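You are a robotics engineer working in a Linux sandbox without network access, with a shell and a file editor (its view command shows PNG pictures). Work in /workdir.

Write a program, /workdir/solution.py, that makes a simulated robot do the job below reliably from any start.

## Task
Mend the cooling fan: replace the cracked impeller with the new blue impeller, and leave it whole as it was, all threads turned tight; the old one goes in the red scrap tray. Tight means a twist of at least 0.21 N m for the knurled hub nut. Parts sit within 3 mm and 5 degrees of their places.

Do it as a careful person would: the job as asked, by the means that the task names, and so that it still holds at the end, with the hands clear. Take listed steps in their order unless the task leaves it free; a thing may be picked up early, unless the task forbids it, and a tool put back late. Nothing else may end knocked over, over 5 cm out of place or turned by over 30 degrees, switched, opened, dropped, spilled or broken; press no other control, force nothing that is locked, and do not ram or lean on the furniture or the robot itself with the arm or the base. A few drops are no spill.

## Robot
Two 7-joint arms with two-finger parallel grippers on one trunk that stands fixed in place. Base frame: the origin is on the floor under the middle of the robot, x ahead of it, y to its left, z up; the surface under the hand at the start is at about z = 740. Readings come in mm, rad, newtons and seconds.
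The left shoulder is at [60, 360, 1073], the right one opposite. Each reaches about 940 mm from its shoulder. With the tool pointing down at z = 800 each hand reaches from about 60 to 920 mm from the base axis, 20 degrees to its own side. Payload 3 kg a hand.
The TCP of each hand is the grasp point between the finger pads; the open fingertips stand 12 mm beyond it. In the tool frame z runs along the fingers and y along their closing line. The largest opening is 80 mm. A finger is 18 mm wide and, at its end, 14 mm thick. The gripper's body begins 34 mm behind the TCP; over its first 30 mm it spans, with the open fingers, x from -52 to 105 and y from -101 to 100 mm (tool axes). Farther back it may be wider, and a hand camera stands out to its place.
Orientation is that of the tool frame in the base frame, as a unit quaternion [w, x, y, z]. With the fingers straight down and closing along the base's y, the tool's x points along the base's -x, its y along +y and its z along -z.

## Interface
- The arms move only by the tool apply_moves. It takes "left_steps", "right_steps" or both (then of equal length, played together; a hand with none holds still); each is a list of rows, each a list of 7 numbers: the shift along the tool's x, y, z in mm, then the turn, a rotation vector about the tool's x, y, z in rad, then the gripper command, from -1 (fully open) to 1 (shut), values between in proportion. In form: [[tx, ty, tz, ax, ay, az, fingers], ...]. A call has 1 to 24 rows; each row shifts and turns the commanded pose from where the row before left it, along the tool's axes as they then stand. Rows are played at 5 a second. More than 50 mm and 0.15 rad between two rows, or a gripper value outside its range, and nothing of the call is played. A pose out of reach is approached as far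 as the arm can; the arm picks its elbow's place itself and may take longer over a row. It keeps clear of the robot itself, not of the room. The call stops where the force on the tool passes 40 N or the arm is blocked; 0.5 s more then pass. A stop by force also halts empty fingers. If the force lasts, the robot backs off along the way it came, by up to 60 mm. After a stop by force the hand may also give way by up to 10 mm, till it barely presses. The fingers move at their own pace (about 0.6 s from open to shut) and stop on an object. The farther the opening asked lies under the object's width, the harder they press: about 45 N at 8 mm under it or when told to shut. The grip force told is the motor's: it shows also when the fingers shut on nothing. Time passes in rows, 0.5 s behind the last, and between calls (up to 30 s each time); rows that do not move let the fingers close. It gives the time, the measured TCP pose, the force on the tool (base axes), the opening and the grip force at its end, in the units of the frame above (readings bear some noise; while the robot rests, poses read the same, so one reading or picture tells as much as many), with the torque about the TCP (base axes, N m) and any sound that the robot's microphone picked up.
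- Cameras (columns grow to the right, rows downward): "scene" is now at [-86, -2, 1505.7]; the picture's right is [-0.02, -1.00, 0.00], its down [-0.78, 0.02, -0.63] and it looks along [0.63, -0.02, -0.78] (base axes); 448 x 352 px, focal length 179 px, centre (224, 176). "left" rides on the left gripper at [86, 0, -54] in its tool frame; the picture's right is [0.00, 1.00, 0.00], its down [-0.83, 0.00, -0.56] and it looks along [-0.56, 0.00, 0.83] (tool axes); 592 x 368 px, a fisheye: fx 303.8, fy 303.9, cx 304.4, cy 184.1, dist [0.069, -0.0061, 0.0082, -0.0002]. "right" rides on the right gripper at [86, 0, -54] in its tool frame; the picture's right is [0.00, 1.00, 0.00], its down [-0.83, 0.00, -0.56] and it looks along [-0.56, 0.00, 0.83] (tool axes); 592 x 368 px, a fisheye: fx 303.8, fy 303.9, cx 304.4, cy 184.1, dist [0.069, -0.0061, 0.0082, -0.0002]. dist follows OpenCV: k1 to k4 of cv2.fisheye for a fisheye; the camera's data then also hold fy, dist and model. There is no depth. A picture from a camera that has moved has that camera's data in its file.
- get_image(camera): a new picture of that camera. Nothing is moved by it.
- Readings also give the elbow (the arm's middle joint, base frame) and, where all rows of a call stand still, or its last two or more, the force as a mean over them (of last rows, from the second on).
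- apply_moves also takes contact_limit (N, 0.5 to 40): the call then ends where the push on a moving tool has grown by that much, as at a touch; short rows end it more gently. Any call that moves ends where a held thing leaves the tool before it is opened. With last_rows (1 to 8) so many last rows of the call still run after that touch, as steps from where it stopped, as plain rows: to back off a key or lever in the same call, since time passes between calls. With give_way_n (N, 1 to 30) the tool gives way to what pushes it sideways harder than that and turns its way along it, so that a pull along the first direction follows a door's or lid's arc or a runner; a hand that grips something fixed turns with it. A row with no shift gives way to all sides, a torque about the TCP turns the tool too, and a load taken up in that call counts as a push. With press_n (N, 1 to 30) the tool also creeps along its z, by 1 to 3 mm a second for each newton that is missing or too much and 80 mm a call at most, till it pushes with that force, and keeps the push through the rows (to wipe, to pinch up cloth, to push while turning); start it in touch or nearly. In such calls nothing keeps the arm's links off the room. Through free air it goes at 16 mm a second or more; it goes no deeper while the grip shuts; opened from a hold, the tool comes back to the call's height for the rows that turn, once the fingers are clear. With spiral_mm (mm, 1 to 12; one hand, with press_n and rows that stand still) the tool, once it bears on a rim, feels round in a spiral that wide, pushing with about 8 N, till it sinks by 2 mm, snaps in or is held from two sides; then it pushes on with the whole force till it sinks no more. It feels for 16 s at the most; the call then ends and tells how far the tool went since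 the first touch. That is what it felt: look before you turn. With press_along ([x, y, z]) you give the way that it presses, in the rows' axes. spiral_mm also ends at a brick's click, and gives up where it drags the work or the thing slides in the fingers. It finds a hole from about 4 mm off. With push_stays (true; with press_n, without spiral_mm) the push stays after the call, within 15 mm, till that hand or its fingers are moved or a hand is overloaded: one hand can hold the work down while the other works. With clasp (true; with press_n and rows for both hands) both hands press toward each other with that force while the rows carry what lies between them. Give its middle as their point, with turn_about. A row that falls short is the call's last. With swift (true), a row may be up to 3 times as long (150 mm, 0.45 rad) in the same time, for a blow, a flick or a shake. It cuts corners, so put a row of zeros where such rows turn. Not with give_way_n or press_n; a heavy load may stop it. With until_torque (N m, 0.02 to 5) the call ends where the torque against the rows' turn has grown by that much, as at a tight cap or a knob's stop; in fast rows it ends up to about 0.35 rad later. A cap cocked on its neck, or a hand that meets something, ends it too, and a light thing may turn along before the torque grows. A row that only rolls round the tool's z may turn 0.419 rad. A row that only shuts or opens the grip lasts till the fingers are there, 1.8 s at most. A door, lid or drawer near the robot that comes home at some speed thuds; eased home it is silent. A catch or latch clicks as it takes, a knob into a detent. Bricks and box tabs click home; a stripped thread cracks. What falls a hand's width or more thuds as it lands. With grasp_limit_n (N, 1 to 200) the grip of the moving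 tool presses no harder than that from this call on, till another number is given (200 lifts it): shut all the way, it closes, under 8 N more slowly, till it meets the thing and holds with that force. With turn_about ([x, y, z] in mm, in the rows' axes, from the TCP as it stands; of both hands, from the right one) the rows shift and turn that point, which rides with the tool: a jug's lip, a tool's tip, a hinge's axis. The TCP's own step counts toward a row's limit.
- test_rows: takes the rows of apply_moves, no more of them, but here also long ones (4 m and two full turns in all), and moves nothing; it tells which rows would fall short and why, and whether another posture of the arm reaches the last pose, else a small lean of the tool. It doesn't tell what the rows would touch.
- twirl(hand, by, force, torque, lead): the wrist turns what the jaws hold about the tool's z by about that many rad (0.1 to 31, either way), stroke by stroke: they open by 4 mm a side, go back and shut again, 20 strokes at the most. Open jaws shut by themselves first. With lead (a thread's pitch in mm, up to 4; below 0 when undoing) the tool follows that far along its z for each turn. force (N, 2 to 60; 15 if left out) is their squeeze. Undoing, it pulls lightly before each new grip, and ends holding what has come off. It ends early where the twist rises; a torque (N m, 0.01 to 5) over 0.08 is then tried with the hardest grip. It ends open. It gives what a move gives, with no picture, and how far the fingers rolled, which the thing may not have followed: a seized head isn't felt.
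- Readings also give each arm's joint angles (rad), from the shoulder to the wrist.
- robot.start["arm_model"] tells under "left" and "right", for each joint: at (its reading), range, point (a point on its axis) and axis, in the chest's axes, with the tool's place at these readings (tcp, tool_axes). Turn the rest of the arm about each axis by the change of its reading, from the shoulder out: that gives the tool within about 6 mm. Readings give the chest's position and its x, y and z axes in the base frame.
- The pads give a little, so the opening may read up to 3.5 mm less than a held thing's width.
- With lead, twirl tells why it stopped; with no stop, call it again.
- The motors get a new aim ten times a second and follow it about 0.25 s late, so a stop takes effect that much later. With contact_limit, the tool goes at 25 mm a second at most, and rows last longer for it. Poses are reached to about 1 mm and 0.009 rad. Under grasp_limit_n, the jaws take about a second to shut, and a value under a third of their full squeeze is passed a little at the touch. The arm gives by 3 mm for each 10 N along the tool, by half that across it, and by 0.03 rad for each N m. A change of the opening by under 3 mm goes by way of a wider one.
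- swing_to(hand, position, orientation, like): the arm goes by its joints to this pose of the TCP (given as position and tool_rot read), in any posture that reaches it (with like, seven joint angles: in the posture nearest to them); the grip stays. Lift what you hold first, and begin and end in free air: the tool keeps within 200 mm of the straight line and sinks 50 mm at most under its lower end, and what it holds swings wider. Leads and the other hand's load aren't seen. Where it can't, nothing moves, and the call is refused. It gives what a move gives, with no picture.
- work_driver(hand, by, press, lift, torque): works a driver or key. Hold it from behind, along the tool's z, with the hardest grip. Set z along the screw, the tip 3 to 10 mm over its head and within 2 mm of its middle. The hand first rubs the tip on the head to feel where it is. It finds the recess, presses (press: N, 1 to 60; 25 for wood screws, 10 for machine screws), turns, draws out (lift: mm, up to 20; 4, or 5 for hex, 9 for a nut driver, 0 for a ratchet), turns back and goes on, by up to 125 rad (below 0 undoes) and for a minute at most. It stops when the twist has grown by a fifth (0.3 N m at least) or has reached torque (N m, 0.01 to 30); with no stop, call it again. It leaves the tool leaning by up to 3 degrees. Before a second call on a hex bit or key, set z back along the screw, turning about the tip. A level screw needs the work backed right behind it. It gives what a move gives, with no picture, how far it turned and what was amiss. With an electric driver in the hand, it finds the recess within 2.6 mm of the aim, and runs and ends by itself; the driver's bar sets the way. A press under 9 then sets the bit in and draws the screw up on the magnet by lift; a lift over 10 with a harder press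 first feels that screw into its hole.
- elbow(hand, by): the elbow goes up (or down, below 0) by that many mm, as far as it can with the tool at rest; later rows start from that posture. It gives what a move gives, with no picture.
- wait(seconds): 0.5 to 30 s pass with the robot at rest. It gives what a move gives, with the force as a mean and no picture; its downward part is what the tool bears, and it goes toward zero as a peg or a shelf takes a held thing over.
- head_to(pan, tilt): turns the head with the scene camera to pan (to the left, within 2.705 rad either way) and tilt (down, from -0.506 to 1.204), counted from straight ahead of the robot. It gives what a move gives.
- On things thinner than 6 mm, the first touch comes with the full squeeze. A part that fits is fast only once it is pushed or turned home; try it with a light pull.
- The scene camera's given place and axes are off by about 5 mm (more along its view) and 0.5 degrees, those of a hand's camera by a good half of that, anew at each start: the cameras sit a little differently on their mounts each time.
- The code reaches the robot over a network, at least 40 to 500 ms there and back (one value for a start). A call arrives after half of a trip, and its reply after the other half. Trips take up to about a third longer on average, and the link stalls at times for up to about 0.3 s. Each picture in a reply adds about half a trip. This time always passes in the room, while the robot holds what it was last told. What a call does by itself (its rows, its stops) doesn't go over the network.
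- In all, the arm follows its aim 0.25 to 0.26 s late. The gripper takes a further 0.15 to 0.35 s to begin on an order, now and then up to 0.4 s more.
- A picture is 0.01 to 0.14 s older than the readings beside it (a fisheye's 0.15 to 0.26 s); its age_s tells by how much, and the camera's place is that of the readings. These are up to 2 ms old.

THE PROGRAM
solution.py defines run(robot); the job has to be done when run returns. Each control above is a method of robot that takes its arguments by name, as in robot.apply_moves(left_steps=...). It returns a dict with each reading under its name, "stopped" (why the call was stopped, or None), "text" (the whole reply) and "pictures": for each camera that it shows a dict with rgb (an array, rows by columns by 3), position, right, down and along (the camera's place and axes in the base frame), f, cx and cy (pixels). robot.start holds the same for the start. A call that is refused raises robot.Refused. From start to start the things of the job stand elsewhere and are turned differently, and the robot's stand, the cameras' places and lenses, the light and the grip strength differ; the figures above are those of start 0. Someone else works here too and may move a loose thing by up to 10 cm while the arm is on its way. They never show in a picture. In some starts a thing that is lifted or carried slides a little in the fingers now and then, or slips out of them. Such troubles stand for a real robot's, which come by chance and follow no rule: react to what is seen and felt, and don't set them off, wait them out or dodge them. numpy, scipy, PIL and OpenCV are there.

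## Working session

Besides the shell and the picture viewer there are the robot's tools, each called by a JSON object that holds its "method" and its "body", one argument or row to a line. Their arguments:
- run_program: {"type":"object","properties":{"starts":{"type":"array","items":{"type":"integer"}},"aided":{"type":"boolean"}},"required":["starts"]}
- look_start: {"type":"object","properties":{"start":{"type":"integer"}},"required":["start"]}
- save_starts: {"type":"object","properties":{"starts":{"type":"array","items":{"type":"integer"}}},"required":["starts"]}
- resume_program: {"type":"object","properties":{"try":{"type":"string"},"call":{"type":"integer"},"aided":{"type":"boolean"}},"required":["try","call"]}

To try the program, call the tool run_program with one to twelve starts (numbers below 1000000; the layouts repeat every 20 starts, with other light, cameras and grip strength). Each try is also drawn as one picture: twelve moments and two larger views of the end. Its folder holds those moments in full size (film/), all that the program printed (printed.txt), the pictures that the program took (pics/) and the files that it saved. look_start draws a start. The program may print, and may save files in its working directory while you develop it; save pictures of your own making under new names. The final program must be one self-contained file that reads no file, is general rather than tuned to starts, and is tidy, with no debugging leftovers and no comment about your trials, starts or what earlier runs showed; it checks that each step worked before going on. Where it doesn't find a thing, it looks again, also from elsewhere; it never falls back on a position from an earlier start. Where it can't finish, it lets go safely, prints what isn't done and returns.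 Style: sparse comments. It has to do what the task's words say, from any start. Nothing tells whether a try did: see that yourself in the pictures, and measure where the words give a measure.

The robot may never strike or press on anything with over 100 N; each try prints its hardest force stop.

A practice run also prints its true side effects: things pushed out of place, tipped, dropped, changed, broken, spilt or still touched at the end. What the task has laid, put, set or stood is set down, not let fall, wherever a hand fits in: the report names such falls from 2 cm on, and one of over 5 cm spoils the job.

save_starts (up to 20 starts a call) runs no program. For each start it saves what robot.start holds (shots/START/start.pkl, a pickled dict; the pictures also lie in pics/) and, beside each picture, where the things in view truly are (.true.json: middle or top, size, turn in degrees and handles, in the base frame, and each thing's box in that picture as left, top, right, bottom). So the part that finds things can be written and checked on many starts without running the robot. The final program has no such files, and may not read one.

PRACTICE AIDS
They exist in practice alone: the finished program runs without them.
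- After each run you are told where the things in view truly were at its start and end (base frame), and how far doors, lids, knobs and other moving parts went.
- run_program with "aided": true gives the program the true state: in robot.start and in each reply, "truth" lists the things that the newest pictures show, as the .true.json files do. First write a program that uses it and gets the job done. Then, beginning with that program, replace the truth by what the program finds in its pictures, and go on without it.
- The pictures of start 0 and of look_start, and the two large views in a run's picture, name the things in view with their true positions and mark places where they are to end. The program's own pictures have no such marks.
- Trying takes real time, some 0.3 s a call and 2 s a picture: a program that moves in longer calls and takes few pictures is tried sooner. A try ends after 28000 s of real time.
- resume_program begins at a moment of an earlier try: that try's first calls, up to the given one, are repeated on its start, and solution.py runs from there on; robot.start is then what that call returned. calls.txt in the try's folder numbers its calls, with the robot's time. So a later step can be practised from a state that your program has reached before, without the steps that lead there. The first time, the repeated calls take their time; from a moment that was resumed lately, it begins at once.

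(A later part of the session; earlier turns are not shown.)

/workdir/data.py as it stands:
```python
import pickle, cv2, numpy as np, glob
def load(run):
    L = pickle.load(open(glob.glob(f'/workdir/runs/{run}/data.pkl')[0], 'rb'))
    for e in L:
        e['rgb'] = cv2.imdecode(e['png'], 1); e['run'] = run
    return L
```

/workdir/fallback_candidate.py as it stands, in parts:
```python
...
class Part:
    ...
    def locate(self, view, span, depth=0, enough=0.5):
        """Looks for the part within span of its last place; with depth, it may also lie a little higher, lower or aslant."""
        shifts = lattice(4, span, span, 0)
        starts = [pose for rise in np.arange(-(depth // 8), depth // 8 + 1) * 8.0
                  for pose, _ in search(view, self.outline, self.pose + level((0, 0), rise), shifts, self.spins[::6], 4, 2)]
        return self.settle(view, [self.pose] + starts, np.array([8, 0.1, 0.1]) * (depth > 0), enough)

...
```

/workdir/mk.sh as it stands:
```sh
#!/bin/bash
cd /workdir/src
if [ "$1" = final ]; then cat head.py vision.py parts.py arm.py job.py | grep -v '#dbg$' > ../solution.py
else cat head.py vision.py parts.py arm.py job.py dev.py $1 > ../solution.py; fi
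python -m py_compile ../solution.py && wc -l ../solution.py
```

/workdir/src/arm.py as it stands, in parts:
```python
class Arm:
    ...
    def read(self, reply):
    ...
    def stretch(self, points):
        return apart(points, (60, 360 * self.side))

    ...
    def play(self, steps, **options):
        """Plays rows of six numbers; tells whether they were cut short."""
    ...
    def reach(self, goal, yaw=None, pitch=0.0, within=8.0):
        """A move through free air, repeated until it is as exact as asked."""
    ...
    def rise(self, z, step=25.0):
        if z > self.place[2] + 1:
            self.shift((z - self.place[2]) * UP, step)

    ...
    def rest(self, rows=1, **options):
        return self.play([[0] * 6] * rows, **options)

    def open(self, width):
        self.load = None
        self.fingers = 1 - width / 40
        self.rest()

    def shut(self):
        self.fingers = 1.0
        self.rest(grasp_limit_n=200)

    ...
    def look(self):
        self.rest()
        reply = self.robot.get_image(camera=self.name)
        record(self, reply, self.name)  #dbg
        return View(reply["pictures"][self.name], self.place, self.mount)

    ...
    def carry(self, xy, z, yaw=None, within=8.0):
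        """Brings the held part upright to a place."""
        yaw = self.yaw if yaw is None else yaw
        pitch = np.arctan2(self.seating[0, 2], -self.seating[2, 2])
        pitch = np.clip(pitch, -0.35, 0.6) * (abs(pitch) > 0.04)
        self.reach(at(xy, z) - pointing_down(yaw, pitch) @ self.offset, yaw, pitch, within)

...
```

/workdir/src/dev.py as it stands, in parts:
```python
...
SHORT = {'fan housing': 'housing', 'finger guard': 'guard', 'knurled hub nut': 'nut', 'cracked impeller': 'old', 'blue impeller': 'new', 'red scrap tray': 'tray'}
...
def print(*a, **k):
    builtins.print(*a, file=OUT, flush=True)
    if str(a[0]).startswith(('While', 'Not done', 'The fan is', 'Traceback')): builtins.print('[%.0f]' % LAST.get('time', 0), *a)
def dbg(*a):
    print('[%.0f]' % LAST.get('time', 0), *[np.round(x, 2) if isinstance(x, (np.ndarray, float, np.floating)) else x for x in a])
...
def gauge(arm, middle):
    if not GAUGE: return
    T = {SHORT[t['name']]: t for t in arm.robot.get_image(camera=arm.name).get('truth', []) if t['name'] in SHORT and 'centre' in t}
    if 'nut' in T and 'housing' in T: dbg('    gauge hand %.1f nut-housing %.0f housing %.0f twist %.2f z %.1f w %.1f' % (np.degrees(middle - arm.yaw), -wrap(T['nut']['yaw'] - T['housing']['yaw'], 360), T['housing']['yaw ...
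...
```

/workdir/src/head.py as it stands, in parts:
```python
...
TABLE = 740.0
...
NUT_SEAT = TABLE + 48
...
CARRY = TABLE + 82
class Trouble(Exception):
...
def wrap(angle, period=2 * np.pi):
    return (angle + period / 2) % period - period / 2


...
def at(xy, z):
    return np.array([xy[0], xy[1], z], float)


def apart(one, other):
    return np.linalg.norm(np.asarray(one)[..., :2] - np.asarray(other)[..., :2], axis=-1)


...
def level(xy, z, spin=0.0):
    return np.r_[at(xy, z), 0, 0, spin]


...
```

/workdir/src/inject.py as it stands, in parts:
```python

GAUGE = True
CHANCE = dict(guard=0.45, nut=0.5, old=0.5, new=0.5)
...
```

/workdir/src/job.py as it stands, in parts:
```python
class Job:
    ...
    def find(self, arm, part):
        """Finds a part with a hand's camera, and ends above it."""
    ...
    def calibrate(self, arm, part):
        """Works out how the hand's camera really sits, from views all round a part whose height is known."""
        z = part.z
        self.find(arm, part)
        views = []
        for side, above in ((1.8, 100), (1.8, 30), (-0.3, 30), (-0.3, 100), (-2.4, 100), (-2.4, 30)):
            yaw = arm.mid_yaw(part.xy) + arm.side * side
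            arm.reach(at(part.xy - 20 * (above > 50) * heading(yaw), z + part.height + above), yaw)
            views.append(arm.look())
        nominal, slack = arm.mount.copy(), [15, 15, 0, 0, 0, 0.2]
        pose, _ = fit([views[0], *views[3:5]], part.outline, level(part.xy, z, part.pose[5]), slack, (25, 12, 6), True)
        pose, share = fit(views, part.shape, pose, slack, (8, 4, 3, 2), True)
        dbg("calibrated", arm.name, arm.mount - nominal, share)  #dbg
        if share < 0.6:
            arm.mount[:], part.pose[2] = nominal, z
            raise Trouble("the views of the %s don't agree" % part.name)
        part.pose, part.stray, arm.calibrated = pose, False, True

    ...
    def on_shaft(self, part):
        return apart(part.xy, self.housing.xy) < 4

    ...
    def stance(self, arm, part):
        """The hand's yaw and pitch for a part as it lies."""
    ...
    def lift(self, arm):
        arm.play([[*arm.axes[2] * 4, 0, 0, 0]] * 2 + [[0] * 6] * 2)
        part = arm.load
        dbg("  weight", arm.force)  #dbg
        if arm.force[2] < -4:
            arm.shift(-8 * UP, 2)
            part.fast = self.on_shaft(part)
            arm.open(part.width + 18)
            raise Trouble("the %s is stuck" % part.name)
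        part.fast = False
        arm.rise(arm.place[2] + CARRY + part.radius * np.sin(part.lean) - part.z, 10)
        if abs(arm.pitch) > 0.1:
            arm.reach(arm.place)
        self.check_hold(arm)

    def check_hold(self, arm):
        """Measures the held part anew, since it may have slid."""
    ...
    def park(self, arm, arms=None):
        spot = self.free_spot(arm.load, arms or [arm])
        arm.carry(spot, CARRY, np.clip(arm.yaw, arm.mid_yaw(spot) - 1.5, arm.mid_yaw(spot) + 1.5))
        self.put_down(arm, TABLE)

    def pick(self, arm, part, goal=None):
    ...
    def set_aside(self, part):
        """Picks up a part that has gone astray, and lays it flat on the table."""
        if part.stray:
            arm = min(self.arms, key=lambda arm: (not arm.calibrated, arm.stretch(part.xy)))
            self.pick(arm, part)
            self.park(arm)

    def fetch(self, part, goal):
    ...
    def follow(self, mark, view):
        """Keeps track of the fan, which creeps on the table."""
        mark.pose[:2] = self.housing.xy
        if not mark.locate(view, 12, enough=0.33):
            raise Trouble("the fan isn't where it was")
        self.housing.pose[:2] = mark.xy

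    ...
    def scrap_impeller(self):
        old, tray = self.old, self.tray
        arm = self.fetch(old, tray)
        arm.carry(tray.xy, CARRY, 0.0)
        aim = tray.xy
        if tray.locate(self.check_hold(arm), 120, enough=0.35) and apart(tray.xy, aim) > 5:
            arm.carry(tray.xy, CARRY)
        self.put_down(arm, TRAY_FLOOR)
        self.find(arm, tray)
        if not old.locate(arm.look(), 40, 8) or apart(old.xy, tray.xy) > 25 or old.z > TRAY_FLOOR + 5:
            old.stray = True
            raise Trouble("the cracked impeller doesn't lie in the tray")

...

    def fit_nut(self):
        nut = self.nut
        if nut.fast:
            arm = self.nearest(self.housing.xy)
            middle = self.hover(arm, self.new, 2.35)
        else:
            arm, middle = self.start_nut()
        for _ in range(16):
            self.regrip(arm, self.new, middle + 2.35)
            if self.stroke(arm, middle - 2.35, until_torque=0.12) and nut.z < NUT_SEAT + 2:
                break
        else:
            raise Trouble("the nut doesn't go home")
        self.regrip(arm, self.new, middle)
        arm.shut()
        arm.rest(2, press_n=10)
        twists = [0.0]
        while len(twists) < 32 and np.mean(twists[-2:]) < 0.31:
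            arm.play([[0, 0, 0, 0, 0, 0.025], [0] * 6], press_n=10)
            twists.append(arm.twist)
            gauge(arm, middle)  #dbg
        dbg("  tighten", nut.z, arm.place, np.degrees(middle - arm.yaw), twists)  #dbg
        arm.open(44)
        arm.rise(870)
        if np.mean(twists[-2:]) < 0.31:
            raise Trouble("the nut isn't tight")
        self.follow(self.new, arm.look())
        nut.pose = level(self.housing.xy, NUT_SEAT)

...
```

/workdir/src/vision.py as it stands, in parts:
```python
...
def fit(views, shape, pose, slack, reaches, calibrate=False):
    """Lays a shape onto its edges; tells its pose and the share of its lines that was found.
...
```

```bash
cd /workdir && for s in 39 21 31; do echo == $s; grep "gauge\|tighten\|While" runs/039_start$s/log.txt | cut -c1-150; done
```

```text
== 39
[550]     gauge hand 1.4 nut-housing 5 housing -72 twist 0.08 z 806.2 w 26.6 [-4.6  2.  11. ] 40.0
[552]     gauge hand 2.6 nut-housing 6 housing -72 twist 0.22 z 806.2 w 26.6 [0.7 0.7 8.2] 40.1
[553]     gauge hand 3.9 nut-housing 7 housing -72 twist 0.23 z 806.2 w 26.6 [1.2 0.6 7.6] 40.0
[554]     gauge hand 5.2 nut-housing 8 housing -72 twist 0.14 z 806.2 w 26.6 [-3.2  3.7 12.3] 39.7
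[556]     gauge hand 6.7 nut-housing 9 housing -73 twist 0.15 z 806.1 w 26.6 [-1.7  2.4  9.8] 39.5
[557]     gauge hand 8.0 nut-housing 10 housing -73 twist 0.11 z 806.0 w 26.6 [-3.7  2.7 12.6] 39.9
[558]     gauge hand 9.5 nut-housing 11 housing -73 twist 0.25 z 805.9 w 26.6 [-4.3  1.  12.6] 39.5
[560]     gauge hand 10.9 nut-housing 13 housing -73 twist 0.23 z 805.7 w 26.6 [-2.   1.2 11. ] 40.4
[561]     gauge hand 12.5 nut-housing 14 housing -73 twist 0.26 z 805.6 w 26.7 [ 3.1 -1.4  8.1] 40.2
[563]     gauge hand 13.6 nut-housing 15 housing -73 twist 0.21 z 805.4 w 26.7 [ 1.6  0.2 10.3] 40.1
[564]     gauge hand 15.3 nut-housing 15 housing -73 twist 0.20 z 805.3 w 26.8 [ 1.4 -0.4  8.6] 40.2
[566]     gauge hand 16.7 nut-housing 16 housing -73 twist 0.22 z 805.4 w 26.9 [ 0.8 -0.2 10.8] 40.3
[567]     gauge hand 18.1 nut-housing 16 housing -73 twist 0.24 z 805.2 w 26.9 [-2.  0. 11.] 39.5
[568]     gauge hand 19.6 nut-housing 16 housing -73 twist 0.31 z 805.0 w 27.0 [-2.5 -0.1 10.5] 39.7
[570]     gauge hand 20.9 nut-housing 16 housing -73 twist 0.18 z 804.6 w 27.0 [-2.   0.2 10.4] 40.4
[571]     gauge hand 22.5 nut-housing 17 housing -73 twist 0.26 z 804.4 w 27.0 [-0.3 -0.4  9.2] 39.7
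[573]     gauge hand 23.8 nut-housing 17 housing -73 twist 0.16 z 804.3 w 27.0 [-3.9  1.9  9.7] 40.5
[574]     gauge hand 25.5 nut-housing 17 housing -73 twist 0.27 z 804.0 w 27.0 [-0.2 -0.2  9.1] 39.7
[576]     gauge hand 26.8 nut-housing 17 housing -73 twist 0.16 z 803.9 w 27.0 [-3.   1.9 10.7] 40.1
[577]     gauge hand 28.1 nut-housing 17 housing -73 twist 0.12 z 803.7 w 27.0 [-2.2  0.9 10.8] 39.6
[578]     gauge hand 29.9 nut-housing 17 housing -73 twist 0.13 z 803.5 w 27.2 [-2.4 -0.5 10.7] 39.8
[580]     gauge hand 31.2 nut-housing 17 housing -73 twist 0.13 z 803.4 w 26.8 [-0.6 -0.8  8.8] 40.0
[581]     gauge hand 32.8 nut-housing 17 housing -73 twist 0.05 z 803.3 w 26.7 [-2.4 -0.7  8.9] 39.8
[582]     gauge hand 34.1 nut-housing 17 housing -73 twist 0.06 z 803.1 w 26.8 [-2.  -0.2  9.7] 40.3
[584]     gauge hand 35.7 nut-housing 17 housing -73 twist -0.02 z 802.9 w 26.7 [-2.   0.3 10. ] 40.0
[585]     gauge hand 37.2 nut-housing 17 housing -73 twist 0.07 z 802.5 w 26.7 [-1.3  0.2  8.4] 40.1
[587]     gauge hand 38.6 nut-housing 17 housing -73 twist 0.13 z 802.3 w 26.7 [-1.1  0.4  8.5] 40.2
[588]     gauge hand 39.8 nut-housing 17 housing -73 twist 0.24 z 802.1 w 26.7 [-3.3  0.7 11.3] 39.5
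[589]     gauge hand 41.0 nut-housing 18 housing -73 twist 0.22 z 802.0 w 26.7 [-3.  -0.4  9.1] 39.8
[591]     gauge hand 42.2 nut-housing 17 housing -74 twist 0.17 z 802.0 w 26.7 [-3.   0.6 10.3] 39.8
[592]     gauge hand 43.6 nut-housing 18 housing -74 twist 0.29 z 802.0 w 26.7 [-0.3 -2.2  7.3] 39.9
[592]   tighten 787.81 [754.6  96.7 802. ] 43.63 [0.0, 0.08, 0.22, 0.23, 0.14, 0.15, 0.11, 0.25, 0.23, 0.26, 0.21, 0.2, 0.22, 0.24, 0.31, 0.18, 0.26, 
While trying to screw the hub nut tight: the nut isn't tight
[628]     gauge hand 1.0 nut-housing 18 housing -75 twist 0.08 z 806.1 w 26.7 [-3.3  1.6 10.2] 40.1
[630]     gauge hand 2.5 nut-housing 18 housing -75 twist 0.15 z 806.0 w 26.9 [-1.5  0.5  8. ] 40.4
[631]     gauge hand 3.8 nut-housing 18 housing -75 twist 0.07 z 805.8 w 26.9 [-2.2  0.1 10.4] 40.3
[632]     gauge hand 5.6 nut-housing 18 housing -75 twist 0.04 z 805.6 w 27.1 [-0.7 -1.8  8.2] 40.1
[634]     gauge hand 7.0 nut-housing 18 housing -75 twist 0.02 z 805.7 w 27.1 [-1.4 -0.6  9.3] 39.3
[635]     gauge hand 8.4 nut-housing 18 housing -75 twist -0.02 z 805.5 w 26.4 [-1.  -1.4  8.5] 39.9
[637]     gauge hand 9.8 nut-housing 18 housing -75 twist 0.02 z 805.3 w 26.4 [-1.2 -0.4  9.3] 40.1
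[638]     gauge hand 11.2 nut-housing 18 housing -75 twist 0.16 z 805.0 w 26.4 [-2.3 -1.1 10.3] 40.1
[639]     gauge hand 12.6 nut-housing 18 housing -75 twist 0.24 z 804.9 w 26.4 [-1.9 -1.2 10. ] 40.0
[641]     gauge hand 13.7 nut-housing 18 housing -75 twist 0.21 z 804.8 w 26.4 [-3.5  1.5 11.8] 39.8
[642]     gauge hand 15.0 nut-housing 18 housing -75 twist 0.39 z 804.6 w 26.4 [-0.2 -0.9  8. ] 39.6
[644]     gauge hand 16.8 nut-housing 18 housing -76 twist 0.35 z 804.2 w 26.4 [-1.8  0.2 10.2] 40.0
[644]   tighten 787.93 [755.3  97.6 804.2] 16.75 [0.0, 0.08, 0.15, 0.07, 0.04, 0.02, -0.02, 0.02, 0.16, 0.24, 0.21, 0.39, 0.35]
== 21
[493]     gauge hand 1.1 nut-housing 23 housing -113 twist 0.07 z 806.0 w 26.6 [-3.2  1.9  9.7] 43.1
[494]     gauge hand 2.7 nut-housing 24 housing -113 twist 0.12 z 806.0 w 26.6 [-2.8  1.9  8.8] 42.7
[495]     gauge hand 4.1 nut-housing 26 housing -113 twist 0.05 z 806.0 w 26.6 [-2.7  2.   9.7] 43.6
[496]     gauge hand 5.6 nut-housing 27 housing -113 twist -0.01 z 806.0 w 26.6 [-3.4  3.3 11.8] 43.1
[497]     gauge hand 6.8 nut-housing 28 housing -113 twist 0.13 z 806.0 w 26.6 [-1.9  2.9  9.8] 42.9
[498]     gauge hand 8.2 nut-housing 30 housing -113 twist 0.05 z 806.0 w 26.6 [-2.6  1.9  9.5] 42.9
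[499]     gauge hand 9.6 nut-housing 31 housing -113 twist 0.08 z 805.9 w 26.6 [-2.3  2.   9.6] 43.5
[500]     gauge hand 11.1 nut-housing 31 housing -113 twist 0.12 z 805.9 w 26.9 [-2.6  2.1 10. ] 43.4
[501]     gauge hand 12.6 nut-housing 31 housing -113 twist 0.10 z 805.8 w 26.9 [-4.2  2.9 11.8] 43.3
[502]     gauge hand 14.1 nut-housing 31 housing -113 twist 0.08 z 805.7 w 26.8 [-1.8  2.8  8.8] 42.8
[504]     gauge hand 15.3 nut-housing 31 housing -113 twist 0.09 z 805.5 w 26.3 [-3.4  0.6  8.7] 43.4
[505]     gauge hand 17.1 nut-housing 31 housing -113 twist 0.03 z 805.4 w 26.2 [-2.2  0.1  7.5] 43.2
[506]     gauge hand 18.5 nut-housing 31 housing -113 twist 0.02 z 805.3 w 26.5 [-4.   0.8 10.1] 43.3
[507]     gauge hand 19.6 nut-housing 31 housing -113 twist 0.13 z 805.2 w 26.5 [-3.2  0.2 10.1] 42.7
[508]     gauge hand 21.0 nut-housing 32 housing -113 twist 0.16 z 805.1 w 26.6 [-3.1  0.4 10.9] 43.6
[509]     gauge hand 22.4 nut-housing 33 housing -113 twist 0.19 z 805.1 w 26.6 [-2.2 -0.4 10.3] 42.5
[510]     gauge hand 23.6 nut-housing 34 housing -113 twist 0.23 z 805.0 w 26.6 [-2.5 -0.3  8. ] 42.8
[511]     gauge hand 25.3 nut-housing 35 housing -113 twist 0.23 z 805.0 w 26.6 [-2.  -0.1  7.7] 43.0
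[512]     gauge hand 26.6 nut-housing 36 housing -113 twist 0.22 z 805.0 w 26.6 [-3.   0.6 10.6] 42.9
[513]     gauge hand 27.9 nut-housing 37 housing -113 twist 0.25 z 804.9 w 26.6 [-3.8  0.6 12.7] 43.1
[514]     gauge hand 29.4 nut-housing 38 housing -113 twist 0.26 z 804.9 w 26.6 [-2.4 -1.2  7.7] 43.3
[516]     gauge hand 30.8 nut-housing 39 housing -113 twist 0.27 z 805.0 w 26.6 [-4.1  0.7 10.6] 43.0
[517]     gauge hand 32.1 nut-housing 40 housing -113 twist 0.27 z 805.0 w 26.4 [-3.7  1.  10. ] 43.6
[518]     gauge hand 33.5 nut-housing 41 housing -113 twist 0.27 z 804.9 w 26.4 [-2.1  0.1 11.7] 42.9
[519]     gauge hand 35.0 nut-housing 42 housing -113 twist 0.31 z 804.8 w 26.4 [-1.  -0.2  9.5] 43.2
[520]     gauge hand 36.7 nut-housing 43 housing -114 twist 0.31 z 804.7 w 26.4 [ 2.1 -0.8  6.4] 43.3
[520]   tighten 787.9 [521.7  54.8 804.7] 36.69 [0.0, 0.07, 0.12, 0.05, -0.01, 0.13, 0.05, 0.08, 0.12, 0.1, 0.08, 0.09, 0.03, 0.02, 0.13, 0.16, 0.19, 
== 31
While trying to put the blue impeller on the shaft: the blue impeller isn't under the hand
[546]     gauge hand 1.3 nut-housing -139 housing -114 twist 0.11 z 806.0 w 26.5 [-2.4 -0.9  8.5] 46.9
[547]     gauge hand 2.7 nut-housing -138 housing -114 twist 0.11 z 806.0 w 26.5 [-4.  -3.8 11. ] 46.9
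[548]     gauge hand 4.0 nut-housing -136 housing -114 twist 0.13 z 806.0 w 26.5 [-2.9 -2.6  9.9] 47.4
[550]     gauge hand 5.3 nut-housing -135 housing -114 twist 0.19 z 806.0 w 26.5 [-4.  -0.5 12.2] 46.9
[551]     gauge hand 6.7 nut-housing -134 housing -114 twist 0.26 z 806.0 w 26.5 [-1.8  0.2  9.4] 46.9
[552]     gauge hand 8.2 nut-housing -133 housing -114 twist 0.22 z 805.9 w 26.5 [-4.5 -2.7 11.2] 46.8
[553]     gauge hand 9.3 nut-housing -132 housing -114 twist 0.18 z 805.9 w 26.5 [-2.  -0.5  9. ] 46.6
[555]     gauge hand 11.1 nut-housing -132 housing -115 twist 0.27 z 805.7 w 26.5 [-1.1 -1.5  9.6] 46.9
[556]     gauge hand 12.2 nut-housing -131 housing -115 twist 0.25 z 805.7 w 26.5 [ 1.  -0.7  8.6] 46.5
[557]     gauge hand 13.9 nut-housing -129 housing -115 twist 0.24 z 805.6 w 26.5 [ 0.4  0.4 10.2] 47.4
[558]     gauge hand 15.2 nut-housing -128 housing -115 twist 0.39 z 805.5 w 26.6 [-0.8 -1.3  8.8] 47.1
[558]   tighten 787.86 [ 564.4 -119.7  805.5] 15.18 [0.0, 0.11, 0.11, 0.13, 0.19, 0.26, 0.22, 0.18, 0.27, 0.25, 0.24, 0.39]
```

```bash
cd /workdir && awk '$2>540 && $2<552' runs/039_start39/calls.txt; cat > src/x6.py <<'E'
def run(robot):
    robot.start['pictures'] = {n: {k: np.ones(3) for k in ('right', 'down', 'along', 'position')} for n in ('left', 'right')}
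    arm = Arm(robot, 'left'); arm.fingers = 1.0
    def truth(): return {SHORT[t['name']]: t for t in robot.get_image(camera='left')['truth'] if t['name'] in SHORT and 'centre' in t}
    def state():
        T = truth(); return 'nut %.0f housing %.0f z %.1f' % (-wrap(T['nut']['yaw'] - T['housing']['yaw'], 360), T['housing']['yaw'], arm.place[2])
    y0 = arm.yaw; rng = np.random.default_rng(1)
    def regrip(z):
        arm.open(44); arm.reach(at(truth()['housing']['centre'], z), y0 + rng.uniform(0.3, 0.8), within=0.6); arm.shut()
    def loosen():
        for _ in range(6):
            T = truth(); a = -wrap(T['nut']['yaw'] - T['housing']['yaw'], 360)
            if a < 5: return
            regrip(806); arm.play([[0, 0, 0, 0, 0, -np.radians(a - 1) / 5]] * 5, press_n=8)
    def cont(press, step, n, z=806):
        regrip(z); kw = dict(press_n=press) if press else {}
        if press: arm.rest(2, **kw)
        tw = []
        for _ in range(n):
            arm.play([[0, 0, 0, 0, 0, step]] * 3 + [[0] * 6], **kw); tw.append(arm.twist)
        return tw
    def twirl(t):
        regrip(806); r = robot.twirl(hand='left', by=1.5, force=45, torque=t); arm.read(r)
        return [l for l in r['text'].split('\n') if not l.startswith(('left_', 'right_', 'chest', 'head', 'time'))]
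    try:
        for name, f in (('press10', lambda: cont(10, 0.03, 10)), ('press5', lambda: cont(5, 0.03, 10)), ('none', lambda: cont(0, 0.03, 10)), ('none deep', lambda: cont(0, 0.03, 10, 802.5)), ('press5 fast', lambda: cont(5, 0.1, 5)), ('none fast', lambda: cont(0, 0.1, 5)),
                        ('twirl .3', lambda: twirl(0.3)), ('twirl .4', lambda: twirl(0.4))) * 2:
            loosen(); before = state(); r = f(); print(name, '|', before, '->', state(), r)
    except Exception: print(traceback.format_exc())
E
./mk.sh x6.py
```

```text
329 541.0 s apply_moves
330 543.7 s apply_moves
331 544.6 s apply_moves
332 544.8 s get_image
333 546.1 s apply_moves
334 547.9 s apply_moves
335 549.0 s apply_moves
336 550.1 s apply_moves
337 550.3 s get_image
338 551.5 s apply_moves
339 551.7 s get_image
1065 ../solution.py
```

{"method": "resume_program", "body": {
  "try": "039_start39",
  "call": 335,
  "aided": true
}}

```text
start 39: the program ran to its end; ended at 1210 s after 552 calls; force stops 0; side effects: none; picture: runs/040_start39/film.png
truly, at the start (base frame, mm): fan housing middle [758.0, 94.0, 770.0], turned -72.0 degrees; blue impeller middle [685.0, 325.0, 756.0], turned 145.0 degrees; knurled hub nut middle [758.0, 94.0, 795.0], turned -72.0 degrees; finger guard middle [758.0, 94.0, 808.0], turned -72.0 degrees; cracked impeller middle [758.0, 94.0, 772.0], turned -72.0 degrees; red scrap tray top [732.0, -189.0, 744.0], turned -67.0 degrees; red scrap tray middle [732.0, -189.0, 754.0], turned -67.0 degrees
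truly, at the end (base frame, mm): fan housing middle [771.0, 99.0, 770.0], turned 40.0 degrees; blue impeller middle [770.0, 99.0, 772.0], turned -105.0 degrees; knurled hub nut middle [771.0, 99.0, 795.0], turned 27.0 degrees; finger guard middle [540.0, 155.0, 758.0], turned -40.0 degrees; cracked impeller middle [734.0, -186.0, 760.0], turned -75.0 degrees; red scrap tray top [732.0, -189.0, 744.0], turned -67.0 degrees; leaflet middle [1007.0, 88.0, 873.0], turned -91.0 degrees; red scrap tray middle [732.0, -189.0, 754.0], turned -67.0 degrees
```

```bash
cd /workdir && grep -v "##" runs/040_start39/log.txt | cut -c1-420
```

```text
press10 | nut 3 housing -72 z 806.2 -> nut 18 housing -80 z 802.5 [0.19, 0.21, 0.33, 0.25, 0.24, 0.22, 0.16, 0.1, 0.07, 0.33]
press5 | nut 1 housing -71 z 806.7 -> nut 15 housing -87 z 804.5 [0.13, 0.14, 0.19, 0.12, 0.06, 0.21, 0.15, 0.19, 0.13, 0.17]
none | nut 3 housing -86 z 806.0 -> nut 12 housing -120 z 806.2 [0.08, 0.12, 0.11, 0.05, 0.01, 0.09, 0.0, 0.09, 0.1, 0.2]
none deep | nut -0 housing -120 z 804.9 -> nut 11 housing -157 z 802.2 [0.12, 0.03, 0.14, 0.09, 0.12, 0.1, 0.12, -0.07, 0.12, 0.06]
press5 fast | nut 2 housing -156 z 806.0 -> nut 17 housing 169 z 802.7 [0.07, 0.26, 0.2, 0.26, 0.09]
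none fast | nut 1 housing 172 z 805.8 -> nut 11 housing 114 z 805.9 [0.1, -0.05, 0.04, 0.01, 0.01]
twirl .3 | nut 2 housing 115 z 805.7 -> nut 14 housing 56 z 806.3 ['fingers rolled: 1.501', 'strokes: 2']
twirl .4 | nut 1 housing 58 z 806.0 -> nut 14 housing -15 z 805.8 ['fingers rolled: 1.501', 'strokes: 2']
press10 | nut 3 housing -12 z 804.9 -> nut 19 housing -21 z 802.4 [0.1, 0.24, 0.18, 0.1, -0.01, 0.2, 0.33, 0.36, 0.28, 0.17]
press5 | nut 4 housing -4 z 806.2 -> nut 17 housing -31 z 805.4 [0.03, 0.2, 0.26, 0.31, 0.13, 0.22, 0.23, 0.19, 0.16, 0.16]
none | nut 1 housing -28 z 805.7 -> nut 12 housing -67 z 806.5 [0.09, 0.12, 0.12, 0.21, -0.01, 0.09, 0.0, 0.08, 0.01, 0.0]
none deep | nut 2 housing -66 z 806.7 -> nut 11 housing -104 z 802.8 [0.06, 0.12, 0.0, 0.13, 0.06, 0.04, 0.07, 0.13, -0.05, -0.03]
press5 fast | nut 1 housing -104 z 806.5 -> nut 17 housing -138 z 802.5 [0.15, 0.15, 0.22, 0.03, 0.2]
none fast | nut 4 housing -134 z 805.0 -> nut 15 housing 163 z 804.8 [0.09, -0.03, 0.04, 0.05, -0.05]
twirl .3 | nut 1 housing 168 z 806.7 -> nut 13 housing 96 z 806.3 ['fingers rolled: 1.501', 'strokes: 2']
twirl .4 | nut 1 housing 96 z 805.7 -> nut 13 housing 40 z 806.3 ['fingers rolled: 1.501', 'strokes: 2']
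```

```bash
cd /workdir && f=$(grep -l "undo" runs/*/printed.txt | xargs grep -l "after rel"); echo $f; for x in $f; do grep -v "^   ##" $x | cut -c1-170 | head -50; done; for s in 20 27 29 32 33 34 37 38; do echo -n "$s: "; grep gauge runs/039_start$s/log.txt | awk '{printf "%s/%s ", $6, $10} END {print "grip", $NF}'; done
```

```text
runs/024_start3/printed.txt
start rel 0.0 housing [613.0, -59.0, 770.0] -77.0 imp 97.0
0.12 True turned 6.45 [613.4 -58.7 805.3] [-0.3  0.5  1. ] 26.4
[-0.04, -0.04, -0.02, -0.05]
after rel -4.0 housing [613.0, -59.0, 770.0] -77.0 imp 97.0
0.2 True turned 10.9 [613.6 -58.6 805. ] [ 1.1 -0.5  0.4] 26.2
[-0.05, 0.04, -0.01, 0.07]
after rel -16.0 housing [613.0, -59.0, 770.0] -77.0 imp 97.0
0.25 True turned 3.07 [614.  -58.4 805.2] [-0.2 -0.8  1.1] 26.6
[0.02, 0.0, 0.02, 0.03]
after rel -18.0 housing [614.0, -58.0, 770.0] -78.0 imp 97.0
0.3 True turned 1.43 [614.7 -57.4 805.5] [ 1.2  0.5 -0.3] 26.8
[-0.03, 0.02, -0.04, 0.05]
after rel -19.0 housing [615.0, -58.0, 770.0] -78.0 imp 96.0
0.35 True turned 9.94 [614.7 -57.6 804.2] [-1.  -1.6  1.3] 26.5
[0.05, -0.01, 0.01, 0.04]
after rel -20.0 housing [615.0, -58.0, 770.0] -78.0 imp 96.0
0.4 False turned 27.3 [615.9 -57.6 804.3] [0.4 0.  8.9] 26.5
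[0.27, 0.32, 0.15, 0.17]
after rel -26.0 housing [616.0, -57.0, 770.0] -97.0 imp 78.0
0.5 False turned 26.76 [616.1 -56.7 803.3] [0.1 0.7 6.9] 26.3
[0.29, 0.33, 0.08, 0.35]
after rel -27.0 housing [616.0, -58.0, 770.0] -107.0 imp 68.0
0.7 False turned 27.21 [616.4 -57.6 803.8] [ 0.9 -0.9  6.4] 26.8
[0.4, 0.13, 0.27, 0.21]
after rel -29.0 housing [616.0, -58.0, 770.0] -117.0 imp 57.0
undo True -3.75 -0.07
undo rel -28.0 housing [616.0, -58.0, 770.0] -116.0 imp 58.0
undo True -24.38 0.04
undo rel -27.0 housing [617.0, -58.0, 770.0] -115.0 imp 59.0
20: -28/0.16 -27/0.08 -26/0.11 -24/0.13 -23/0.24 -22/0.29 -21/0.24 -20/0.26 -19/0.23 -18/0.33 -17/0.31 grip 47.1
27: -40/0.19 -39/0.10 -38/0.15 -37/0.14 -36/0.22 -35/0.19 -34/0.27 -34/0.17 -33/0.24 -33/0.23 -33/0.12 -33/0.20 -33/0.11 -33/0.13 -33/0.12 -33/0.08 -33/0.00 -33/-0.06 -33/0.05 -32/0.11 -32/0.14 -32/0.16 -31/0.28 -30/0.31 -29/0.43 grip 44.4
29: 12/-0.07 12/-0.01 12/0.11 13/0.13 14/0.16 16/0.14 17/0.16 18/0.15 19/0.19 20/0.18 21/0.25 22/0.16 23/0.24 24/0.33 25/0.24 26/0.34 26/0.29 grip 42.6
32: 110/0.05 111/0.13 112/0.16 113/0.16 114/0.19 115/0.15 116/0.25 118/0.19 119/0.14 119/0.28 121/0.25 121/0.31 122/0.32 grip 43.6
33: -43/0.09 -42/0.16 -42/0.23 -41/0.19 -40/0.23 -38/0.23 -37/0.34 -36/0.24 -35/0.22 -34/0.23 -33/0.34 -33/0.35 grip 40.1
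34: -63/0.10 -62/0.13 -60/0.13 -59/0.16 -58/0.21 -58/0.23 -57/0.23 -56/0.23 -54/0.19 -53/0.36 -52/0.27 grip 43.1
37: -73/0.08 -71/0.12 -70/0.15 -69/0.13 -67/0.20 -66/0.31 -65/0.30 -63/0.19 -62/0.30 -62/0.29 -60/0.38 grip 48.1
38: -67/0.12 -66/0.18 -64/0.14 -63/0.24 -63/0.30 -62/0.27 -60/0.34 -59/0.33 grip 36.3
```

```bash
cd /workdir && for s in 38 39 29; do echo == $s; sed -n '/===== clip the guard/,$p' runs/039_start$s/log.txt | grep -v "   pull\|  home" | awk '!/seen/ || /offer|fit_guard|grasp/' | uniq | cut -c1-220 | head -48; done
```

```text
== 38
===== clip the guard on
While trying to clip the guard on: the guard isn't under the hand
[603] MISHAP 70: housing [616, -92, 770] -72 t0; new [616, -92, 772] 71 t0; nut [616, -92, 795] -13 t0; guard [381, -234, 758] -110 t0; old [625, -393, 760] -72 t0; tray [625, -392, 754] -62 t0
[610] state: housing [616, -92, 770] -72 t0; new [616, -92, 772] 71 t0; nut [616, -92, 795] -13 t0; guard [381, -234, 758] -110 t0; old [625, -393, 760] -72 t0; tray [625, -392, 754] -62 t0
===== clip the guard on
      seen 74 grasp<pick guard 8.0 share 0.87 err [ 0.1 -0.1 -0.1] lean 0.1
[630]   grasp guard False [ 0.02  0.31 -1.24] 35.4 [0. 0.]
[632]   weight [-0.06  0.22 -0.49]
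[635]   hold guard [-0.01  0.13 34.34] [  0.12  -0.14 -49.89]
      seen 76 check_hold<offer guard 8.0 share 0.51 err [-0.3  0.4  0.1] lean 0.5
[644]   hold guard [ 0.04  0.1  34.58] [  0.48   0.23 -24.35]
      seen 76 check_hold<offer nut 0.0 share 0.71 err [ 0.1 -0.4  0. ] lean 0.0
[644]   offer [-0.39 -0.06] -0.27
   ## right 649.3 [615.8 -92.2 823.6] heard: snap
[649]   guard down 789.02 heard: snap
      seen 77 fit_guard<run guard 8.0 share 0.91 err [-0.  -0.6 -0.2] lean 0.1
The fan is mended.
[661] end: housing [616, -92, 770] -72 t0; new [616, -92, 772] 71 t0; nut [616, -92, 795] -13 t0; guard [616, -92, 808] -85 t0; old [625, -393, 760] -72 t0; tray [625, -392, 754] -62 t0
== 39
===== clip the guard on
      seen 72 grasp<pick guard 8.0 share 0.85 err [-0.4 -0.3 -0.3] lean 0.1
[665]   grasp guard False [ 0.31  0.08 -0.5 ] 35.2 [0. 0.]
[667]   weight [-0.08  0.33 -0.97]
[670]   hold guard [ 0.19  0.22 34.92] [ 0.07 -0.17 19.45]
      seen 74 check_hold<offer guard 8.0 share 0.53 err [-0.  -0.1 -0.1] lean 0.4
[679]   hold guard [ 0.19  0.29 35.11] [  0.08  -0.38 -31.07]
      seen 74 check_hold<offer nut 0.0 share 0.62 err [-0.1 -0.1  0. ] lean 0.0
[679]   offer [1.21 0.06] 0.27
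      seen 75 check_hold<offer guard 8.0 share 0.53 err [ 0.1  0.2 -0.1] lean 0.4
      seen 75 check_hold<offer guard 8.0 share 0.53 err [ 0.1  0.2 -0.2] lean 0.4
      seen 75 check_hold<offer guard 8.0 share 0.53 err [ 0.1  0.2 -0.1] lean 0.4
[685]   hold guard [ 0.19  0.28 35.15] [  0.09  -0.36 -30.62]
      seen 75 check_hold<offer nut 0.0 share 0.68 err [-0.   0.2  0. ] lean 0.0
[685]   offer [0.23 0.02] -0.18
   ## left 690.1 [755.4  97.9 824.4] heard: snap
[690]   guard down 789.25 heard: snap
      seen 76 fit_guard<run guard 8.0 share 0.90 err [-0.   0.2 -0.1] lean 0.0
The fan is mended.
[702] end: housing [755, 98, 770] -76 t0; new [755, 98, 772] 139 t0; nut [755, 98, 795] -95 t0; guard [755, 98, 808] -90 t0; old [734, -186, 760] -75 t0; tray [732, -189, 754] -67 t0
== 29
===== clip the guard on
      seen 66 grasp<pick guard 8.0 share 0.87 err [ 0.2  0.3 -0.2] lean 0.2
[533]   grasp guard False [ 0.27 -0.51 -0.87] 34.8 [0. 0.]
[534]   weight [-0.07 -0.09 -0.63]
[537]   hold guard [ 0.29  0.09 34.71] [ 0.14 -0.3  39.53]
      seen 68 check_hold<offer guard 8.0 share 0.51 err [ 0.4 -0.2 -0. ] lean 0.5
      seen 68 check_hold<offer guard 8.0 share 0.52 err [ 0.4 -0.2 -0. ] lean 0.5
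      seen 68 check_hold<offer guard 8.0 share 0.51 err [ 0.4 -0.2 -0. ] lean 0.5
[541]   hold guard [ 0.31  0.02 34.81] [ 0.09 -0.54  7.23]
      seen 68 check_hold<offer nut 0.0 share 0.63 err [ 0.1 -0.2  0. ] lean 0.0
[541]   offer [0.41 0.07] 0.05
   ## left 545.8 [644.8  36.  823.9] heard: snap
[546]   guard down 789.09 heard: snap
      seen 69 fit_guard<run guard 8.0 share 0.88 err [ 0.   0.3 -0.3] lean 0.1
While trying to clip the guard on: the guard doesn't sit on the housing
[551] MISHAP 70: housing [646, 36, 770] -113 t0; new [646, 36, 772] -113 t0; nut [646, 36, 795] -139 t0; guard [646, 36, 808] -113 t0; old [547, -220, 760] -102 t0; tray [547, -220, 754] -115 t0
[556] state: housing [646, 36, 770] -113 t0; new [646, 36, 772] -113 t0; nut [646, 36, 795] -139 t0; guard [646, 36, 808] -113 t0; old [547, -220, 760] -102 t0; tray [547, -220, 754] -115 t0
===== clip the guard on
[560] holder at right 175.0 33.27
      seen 72 grasp<unclip guard 8.0 share 0.80 err [-0.1  0.5  0.5] lean 0.1
[577]   grasp guard False [-0.52 -0.07 -0.55] 35.0 [-185.    0.]
[592]   holder True 94.44 758.2 [ 0.08  0.94  0.75  1.97 -2.09  1.04 -0.82]
   ## left 593.4 [645.3  36.9 837.5] heard: pop
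[593]   unclip 837.5 [-0.3  0.1 -0.8] 35.0 heard: pop
[606]   weight [-0.13  0.07 -0.59]
[608]   hold guard [ 0.46 -0.1  35.51] [ 0.01 -0.14  7.38]
[608] spot guard [445. 140. 740.] -1.02 130.83
   ## left 610.7 [443.2 140.1 858.1] stopped in row 6 (left hand): the held thing left the tool; the commanded pose is now the measured one
While trying to clip the guard on: the guard slipped out of the left hand
[611] MISHAP 75: housing [646, 37, 770] -113 t0; new [645, 37, 772] -113 t0; nut [646, 37, 795] -139 t0; guard [535, 95, 790] -102 t21; old [547, -220, 760] -102 t0; tray [547, -220, 754] -115 t0
[623] state: housing [646, 37, 770] -113 t0; new [645, 37, 772] -113 t0; nut [646, 37, 795] -139 t0; guard [535, 95, 790] -102 t21; old [547, -220, 760] -102 t0; tray [547, -220, 754] -115 t0
===== clip the guard on
      seen 78 grasp<pick guard 8.0 share 0.71 err [0.5 0.3 0.4] lean 20.9
[650]   grasp guard False [-1.59  1.26 -0.88] 35.0 [-207.34   21.02]
[652]   weight [-0.27  0.11 -0.76]
[656]   hold guard [ 1.67  0.04 35.61] [-0.52  0.04 18.7 ]
[656] spot guard [420.  55. 740.] -0.89 126.89
[664]   put guard 0.79
      seen 83 grasp<pick guard 8.0 share 0.88 err [ 0.4 -0.  -0. ] lean 0.2
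[684]   grasp guard False [ 0.05 -0.4   0.62] 35.3 [0. 0.]
[686]   weight [ 0.09 -0.1  -0.82]
[689]   hold guard [ 0.    0.01 36.26] [ 0.08  0.11 55.28]
      seen 85 check_hold<offer guard 8.0 share 0.54 err [ 0.4 -0.5  0.5] lean 0.5
[696]   hold guard [ 0.07 -0.02 36.37] [0.51 0.05 7.43]
      seen 85 check_hold<offer nut 0.0 share 0.63 err [-0.6  0.1  0. ] lean 0.0
[696]   offer [-0.08 -0.45] -0.15
   ## left 701.5 [645.4  36.7 825.5] heard: snap
[702]   guard down 789.13 heard: snap
```

```bash
cd /workdir && python - <<'E'
from data import *
import numpy as np
for s in (38,39,21,27):
    L=load(f'039_start{s}'); print('==',s)
    for i,e in enumerate(L):
        for n in ('guard','old','new'):
            c=[x for x in e['seen'] if x[0]==n and x[2]>0.4]
            if c and n in e['truth']:
                b=max(c,key=lambda x:x[2]); per=60 if n=='guard' else 72
                d=(np.degrees(b[1][5])-e['truth'][n]['yaw']+per/2)%per-per/2
                if abs(d)>2.5: print(i,e['label'],n,'share %.2f'%b[2],'spin err %.1f'%d)
E
grep -n "def sits" -A3 src/job.py
```

```text
== 38
== 39
== 21
== 27
96:    def sits(self, part, z):
97-        return apart(part.xy, self.housing.xy) < 2.5 and abs(part.z - z) < 2 and part.lean < 0.06
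98-
99-    # Handling
```

```bash
cd /workdir && sed -n '/===== put the cracked/,$p' runs/039_start20/log.txt | grep -v "   pull\|  home\|  seen\|gauge\|stroke\|state:" | cut -c1-230 | sed 's/; the commanded pose.*//' | head -90
```

```text
===== put the cracked impeller in the tray
[306]   grasp cracked impeller False [ 1.1  -1.69 -0.69] 50.8 [0. 0.]
[308]   weight [-0.48 -0.31 -0.46]
   ## right 310.5 [474.7   2.3 856.1] stopped in row 6 (right hand): the held thing left the tool
While trying to put the cracked impeller in the tray: the cracked impeller slipped out of the right hand
[310] MISHAP 35: housing [474, 3, 770] -107 t0; new [591, 336, 756] -85 t0; nut [366, -250, 747] 82 t0; guard [360, 194, 758] -73 t0; old [474, 3, 772] -99 t0; tray [592, -272, 754] -99 t0
===== put the cracked impeller in the tray
[339]   grasp cracked impeller False [ 1.43 -0.49  1.25] 50.2 [0. 0.]
[341]   weight [-0.12  0.06 -1.  ]
[343]   hold cracked impeller [ 0.88 -0.1  34.57] [-0.41 -1.15 44.33]
[343] spot cracked impeller [410. 390. 740.] 0.06 103.94
[353]   put cracked impeller 0.33
[366]   grasp cracked impeller False [-1.02 -1.11 -0.58] 50.6 [0. 0.]
[367]   weight [ 0.02 -0.03 -0.41]
[370]   hold cracked impeller [-1.15 -0.2  32.51] [-0.46 -0.66 44.11]
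[370] spot cracked impeller [ 330. -145.  740.] 20.0 89.92
[381]   put cracked impeller 0.29
[405]   grasp cracked impeller False [ 1.37  0.06 -1.35] 50.6 [0. 0.]
[406]   weight [-0.31  0.03 -0.67]
[410]   hold cracked impeller [ 1.39  0.   31.92] [ 0.44 -0.48 23.63]
[413]   hold cracked impeller [ 1.43 -0.11 31.58] [ 0.4   0.16 23.06]
[418]   put cracked impeller 24.41
While trying to put the cracked impeller in the tray: something is in the way under the cracked impeller
[418] MISHAP 49: housing [474, 3, 770] -107 t0; new [591, 336, 756] -85 t0; nut [366, -250, 747] 82 t0; guard [360, 194, 758] -73 t0; old [520, -263, 784] -121 t1; tray [592, -272, 754] -99 t0
[422]   weight [-0.39  0.07 -0.36]
[424]   hold cracked impeller [ 1.88 -0.14 31.9 ] [ 0.34  0.24 22.73]
[424] spot cracked impeller [ 400. -395.  740.] 0.14 103.86
[432]   put cracked impeller 4.3
===== put the cracked impeller in the tray
[453]   grasp cracked impeller False [0.17 0.25 0.25] 50.6 [0. 0.]
[455]   weight [-0.09 -0.09 -0.59]
   ## right 457.0 [ 399.4 -395.5  848.1] stopped in row 8 (right hand): the held thing left the tool
While trying to put the cracked impeller in the tray: the cracked impeller slipped out of the right hand
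[457] MISHAP 56: housing [474, 3, 770] -107 t0; new [591, 336, 756] -85 t0; nut [366, -250, 747] 82 t0; guard [360, 194, 758] -73 t0; old [408, -393, 756] -132 t0; tray [592, -272, 754] -99 t0
===== put the cracked impeller in the tray
[478]   grasp cracked impeller False [-0.59 -0.58  1.92] 51.1 [0. 0.]
[479]   weight [-0.06  0.02 -0.61]
   ## right 481.1 [ 407.1 -392.9  841.3] stopped in row 8 (right hand): the held thing left the tool
While trying to put the cracked impeller in the tray: the cracked impeller slipped out of the right hand
[481] MISHAP 59: housing [474, 3, 770] -107 t0; new [591, 336, 756] -85 t0; nut [366, -250, 747] 82 t0; guard [360, 194, 758] -73 t0; old [409, -392, 756] -131 t0; tray [592, -272, 754] -99 t0
===== put the cracked impeller in the tray
[503]   grasp cracked impeller False [ 1.98 -0.13  0.82] 51.0 [0. 0.]
[504]   weight [-0.53  0.34 -0.93]
[507]   hold cracked impeller [ 1.95 -0.18 34.18] [ 0.15 -0.62 12.4 ]
[507] spot cracked impeller [ 330. -145.  740.] 20.0 89.92
[516]   put cracked impeller 0.02
[533]   grasp cracked impeller False [0.18 0.65 0.66] 50.9 [0. 0.]
[535]   weight [-0.28 -0.2  -0.72]
[538]   hold cracked impeller [-0.28  0.12 34.  ] [ 0.55 -0.93 12.86]
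[541]   hold cracked impeller [-0.1  -0.04 34.15] [ 0.67 -0.34 12.79]
[548]   put cracked impeller 0.15
===== put the blue impeller on the shaft
[572]   grasp blue impeller False [ 1.91 -0.49 -1.08] 51.0 [0. 0.]
[574]   weight [ 0.03  0.   -0.88]
[577]   hold blue impeller [ 2.25 -0.21 32.2 ] [ -0.44  -0.79 -13.28]
[583]   hold blue impeller [ 2.28 -0.19 32.01] [  -0.95    0.23 -108.63]
[583]   offer [0.14 0.06] 0.26
[591]   seated 756.7
===== screw the hub nut tight
[615]   grasp nut False [ 1.03 -1.24 -1.83] 26.7 [0. 0.]
[616]   weight [ 0.01 -0.12 -0.58]
[620]   hold nut [ 0.37  0.09 13.41] [  0.01  -0.53 -71.29]
[632]   hold nut [ 0.21  0.01 13.48] [ -0.46   0.94 149.31]
[632]   offer [-0.38 -0.89] 0.16
[636]   hold nut [ 0.27  0.01 13.46] [ -0.47   0.98 149.31]
[636]   offer [0.35 0.33] 0.16
[639]   nut touch 795.74
   ## right 744.0 [477.8   2.7 806.3] stopped in row 3 (right hand): the torque grew by the amount asked
[764]   tighten 787.8 [478.8   3.7 805.5] 15.03 [0.0, 0.16, 0.08, 0.11, 0.13, 0.24, 0.29, 0.24, 0.26, 0.23, 0.33, 0.31]
===== clip the guard on
[788]   grasp guard False [-0.98  1.61 -0.07] 35.2 [0. 0.]
[790]   weight [ 0.   -0.09 -0.56]
   ## left 791.8 [357.9 195.8 839.6] stopped in row 8 (left hand): the held thing left the tool
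While trying to clip the guard on: the guard slipped out of the left hand
[792] MISHAP 96: housing [479, 4, 770] -108 t0; new [479, 4, 772] -178 t0; nut [479, 4, 795] -91 t0; guard [360, 194, 758] -74 t0; old [591, -270, 760] -131 t0; tray [592, -272, 754] -99 t0
===== clip the guard on
[817]   grasp guard False [0.18 0.41 1.01] 34.6 [0. 0.]
[818]   weight [-0.16  0.35 -0.7 ]
   ## left 820.7 [358.4 194.6 857.5] stopped in row 8 (left hand): the held thing left the tool
While trying to clip the guard on: the guard slipped out of the left hand
[821] MISHAP 99: housing [479, 4, 770] -108 t0; new [479, 4, 772] -178 t0; nut [479, 4, 795] -91 t0; guard [361, 194, 758] -75 t0; old [591, -270, 760] -131 t0; tray [592, -272, 754] -99 t0
===== clip the guard on
[845]   grasp guard False [-1.72  0.53 -0.72] 35.0 [0. 0.]
[846]   weight [ 0.3  -0.06 -0.89]
[850]   hold guard [-1.66  0.07 35.04] [ -0.02  -0.1  -14.98]
[850] spot guard [ 355. -185.  740.] -0.4 129.88
[861]   put guard 0.46
[887]   grasp guard False [ 0.71  0.06 -1.11] 34.9 [0. 0.]
[889]   weight [-0.03  0.23 -0.85]
[892]   hold guard [ 0.98  0.08 34.45] [ -0.    -0.1  -35.12]
```

```bash
cd /workdir && python - <<'E'
s=open('src/job.py').read()
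def rep(a,b):
    global s
    assert s.count(a)==1,(s.count(a),a)
    s=s.replace(a,b)
rep('''        nominal, slack = arm.mount.copy(), [15, 15, 0, 0, 0, 0.2]
        pose, _ = fit([views[0], *views[3:5]], part.outline, level(part.xy, z, part.pose[5]), slack, (25, 12, 6), True)
        pose, share = fit(views, part.shape, pose, slack, (8, 4, 3, 2), True)
        dbg("calibrated", arm.name, arm.mount - nominal, share)  #dbg
''','''        nominal, pose = arm.mount.copy(), level(part.xy, z, part.pose[5])
        pose, _ = fit([views[0], *views[3:5]], part.outline, pose, [15, 15, 0, 0, 0, 0], (25, 12, 6), True)
        pose, share = fit(views, part.shape, pose, [15, 15, 0, 0, 0, 0.2], (8, 4, 3, 2), True)
        dbg("calibrated", arm.name, arm.mount - nominal, share, np.degrees([part.pose[5], pose[5]]))  #dbg
''')
rep("apart(part.xy, self.housing.xy) < 2.5 and abs","self.on_shaft(part) and abs")
rep("return apart(part.xy, self.housing.xy) < 4","return apart(part.xy, self.housing.xy) < 6")
rep('''        """Picks up a part that has gone astray, and lays it flat on the table."""
        if part.stray:
            arm = min(self.arms, key=lambda arm: (not arm.calibrated, arm.stretch(part.xy)))
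            self.pick(arm, part)
            self.park(arm)
''','''        """Sees to it that a part that has gone astray lies flat on the table, clear of the fan."""
        if part.stray:
            arm = min(self.arms, key=lambda arm: (not arm.calibrated, arm.stretch(part.xy)))
            self.find(arm, part)
            if part.z > TABLE + 6 or apart(part.xy, self.housing.xy) < 100 or self.stance(arm, part)[1]:
                self.pick(arm, part)
                self.park(arm)
            part.pose, part.stray = level(part.xy, TABLE, part.pose[5]), False
''')
rep('''        aim = tray.xy
        if tray.locate(self.check_hold(arm), 120, enough=0.35) and apart(tray.xy, aim) > 5:
            arm.carry(tray.xy, CARRY)
''','''        self.check_hold(arm)
''')
a=s.index("        self.regrip(arm, self.new, middle)\n"); b=s.index("        self.follow(self.new, arm.look())\n        nut.pose")
s=s[:a]+'''        twist = 0.0
        for attempt in range(3):
            if twist < 0.28:
                twist = max(twist, self.tighten(arm, middle + 0.3 * attempt))
        arm.open(44)
        arm.rise(870)
        if twist < 0.24:
            raise Trouble("the nut isn't tight")
'''+s[b:]
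rep('''    def fit_nut(self):
''','''    def tighten(self, arm, yaw):
        """Turns the nut on in small steps; tells the greatest twist, as a mean of three, since the pads chatter."""
        self.regrip(arm, self.new, yaw)
        arm.shut()
        arm.rest(2, press_n=10)
        twists, greatest = [0.0, 0.0], 0.0
        while greatest < 0.3 and len(twists) < 30 and arm.place[2] > NUT_SEAT + 15:
            arm.play([[0, 0, 0, 0, 0, 0.025], [0] * 6], press_n=10)
            twists.append(arm.twist)
            greatest = max(greatest, np.mean(twists[-3:]))
            gauge(arm, yaw)  #dbg
        dbg("  tighten", self.nut.z, arm.place, np.degrees(yaw - arm.yaw), greatest, twists)  #dbg
        return greatest

    def fit_nut(self):
''')
open('src/job.py','w').write(s)
E
sed -i 's/^GAUGE = True/GAUGE = False/' src/inject.py; ./mk.sh inject.py
```

```text
1084 ../solution.py
```

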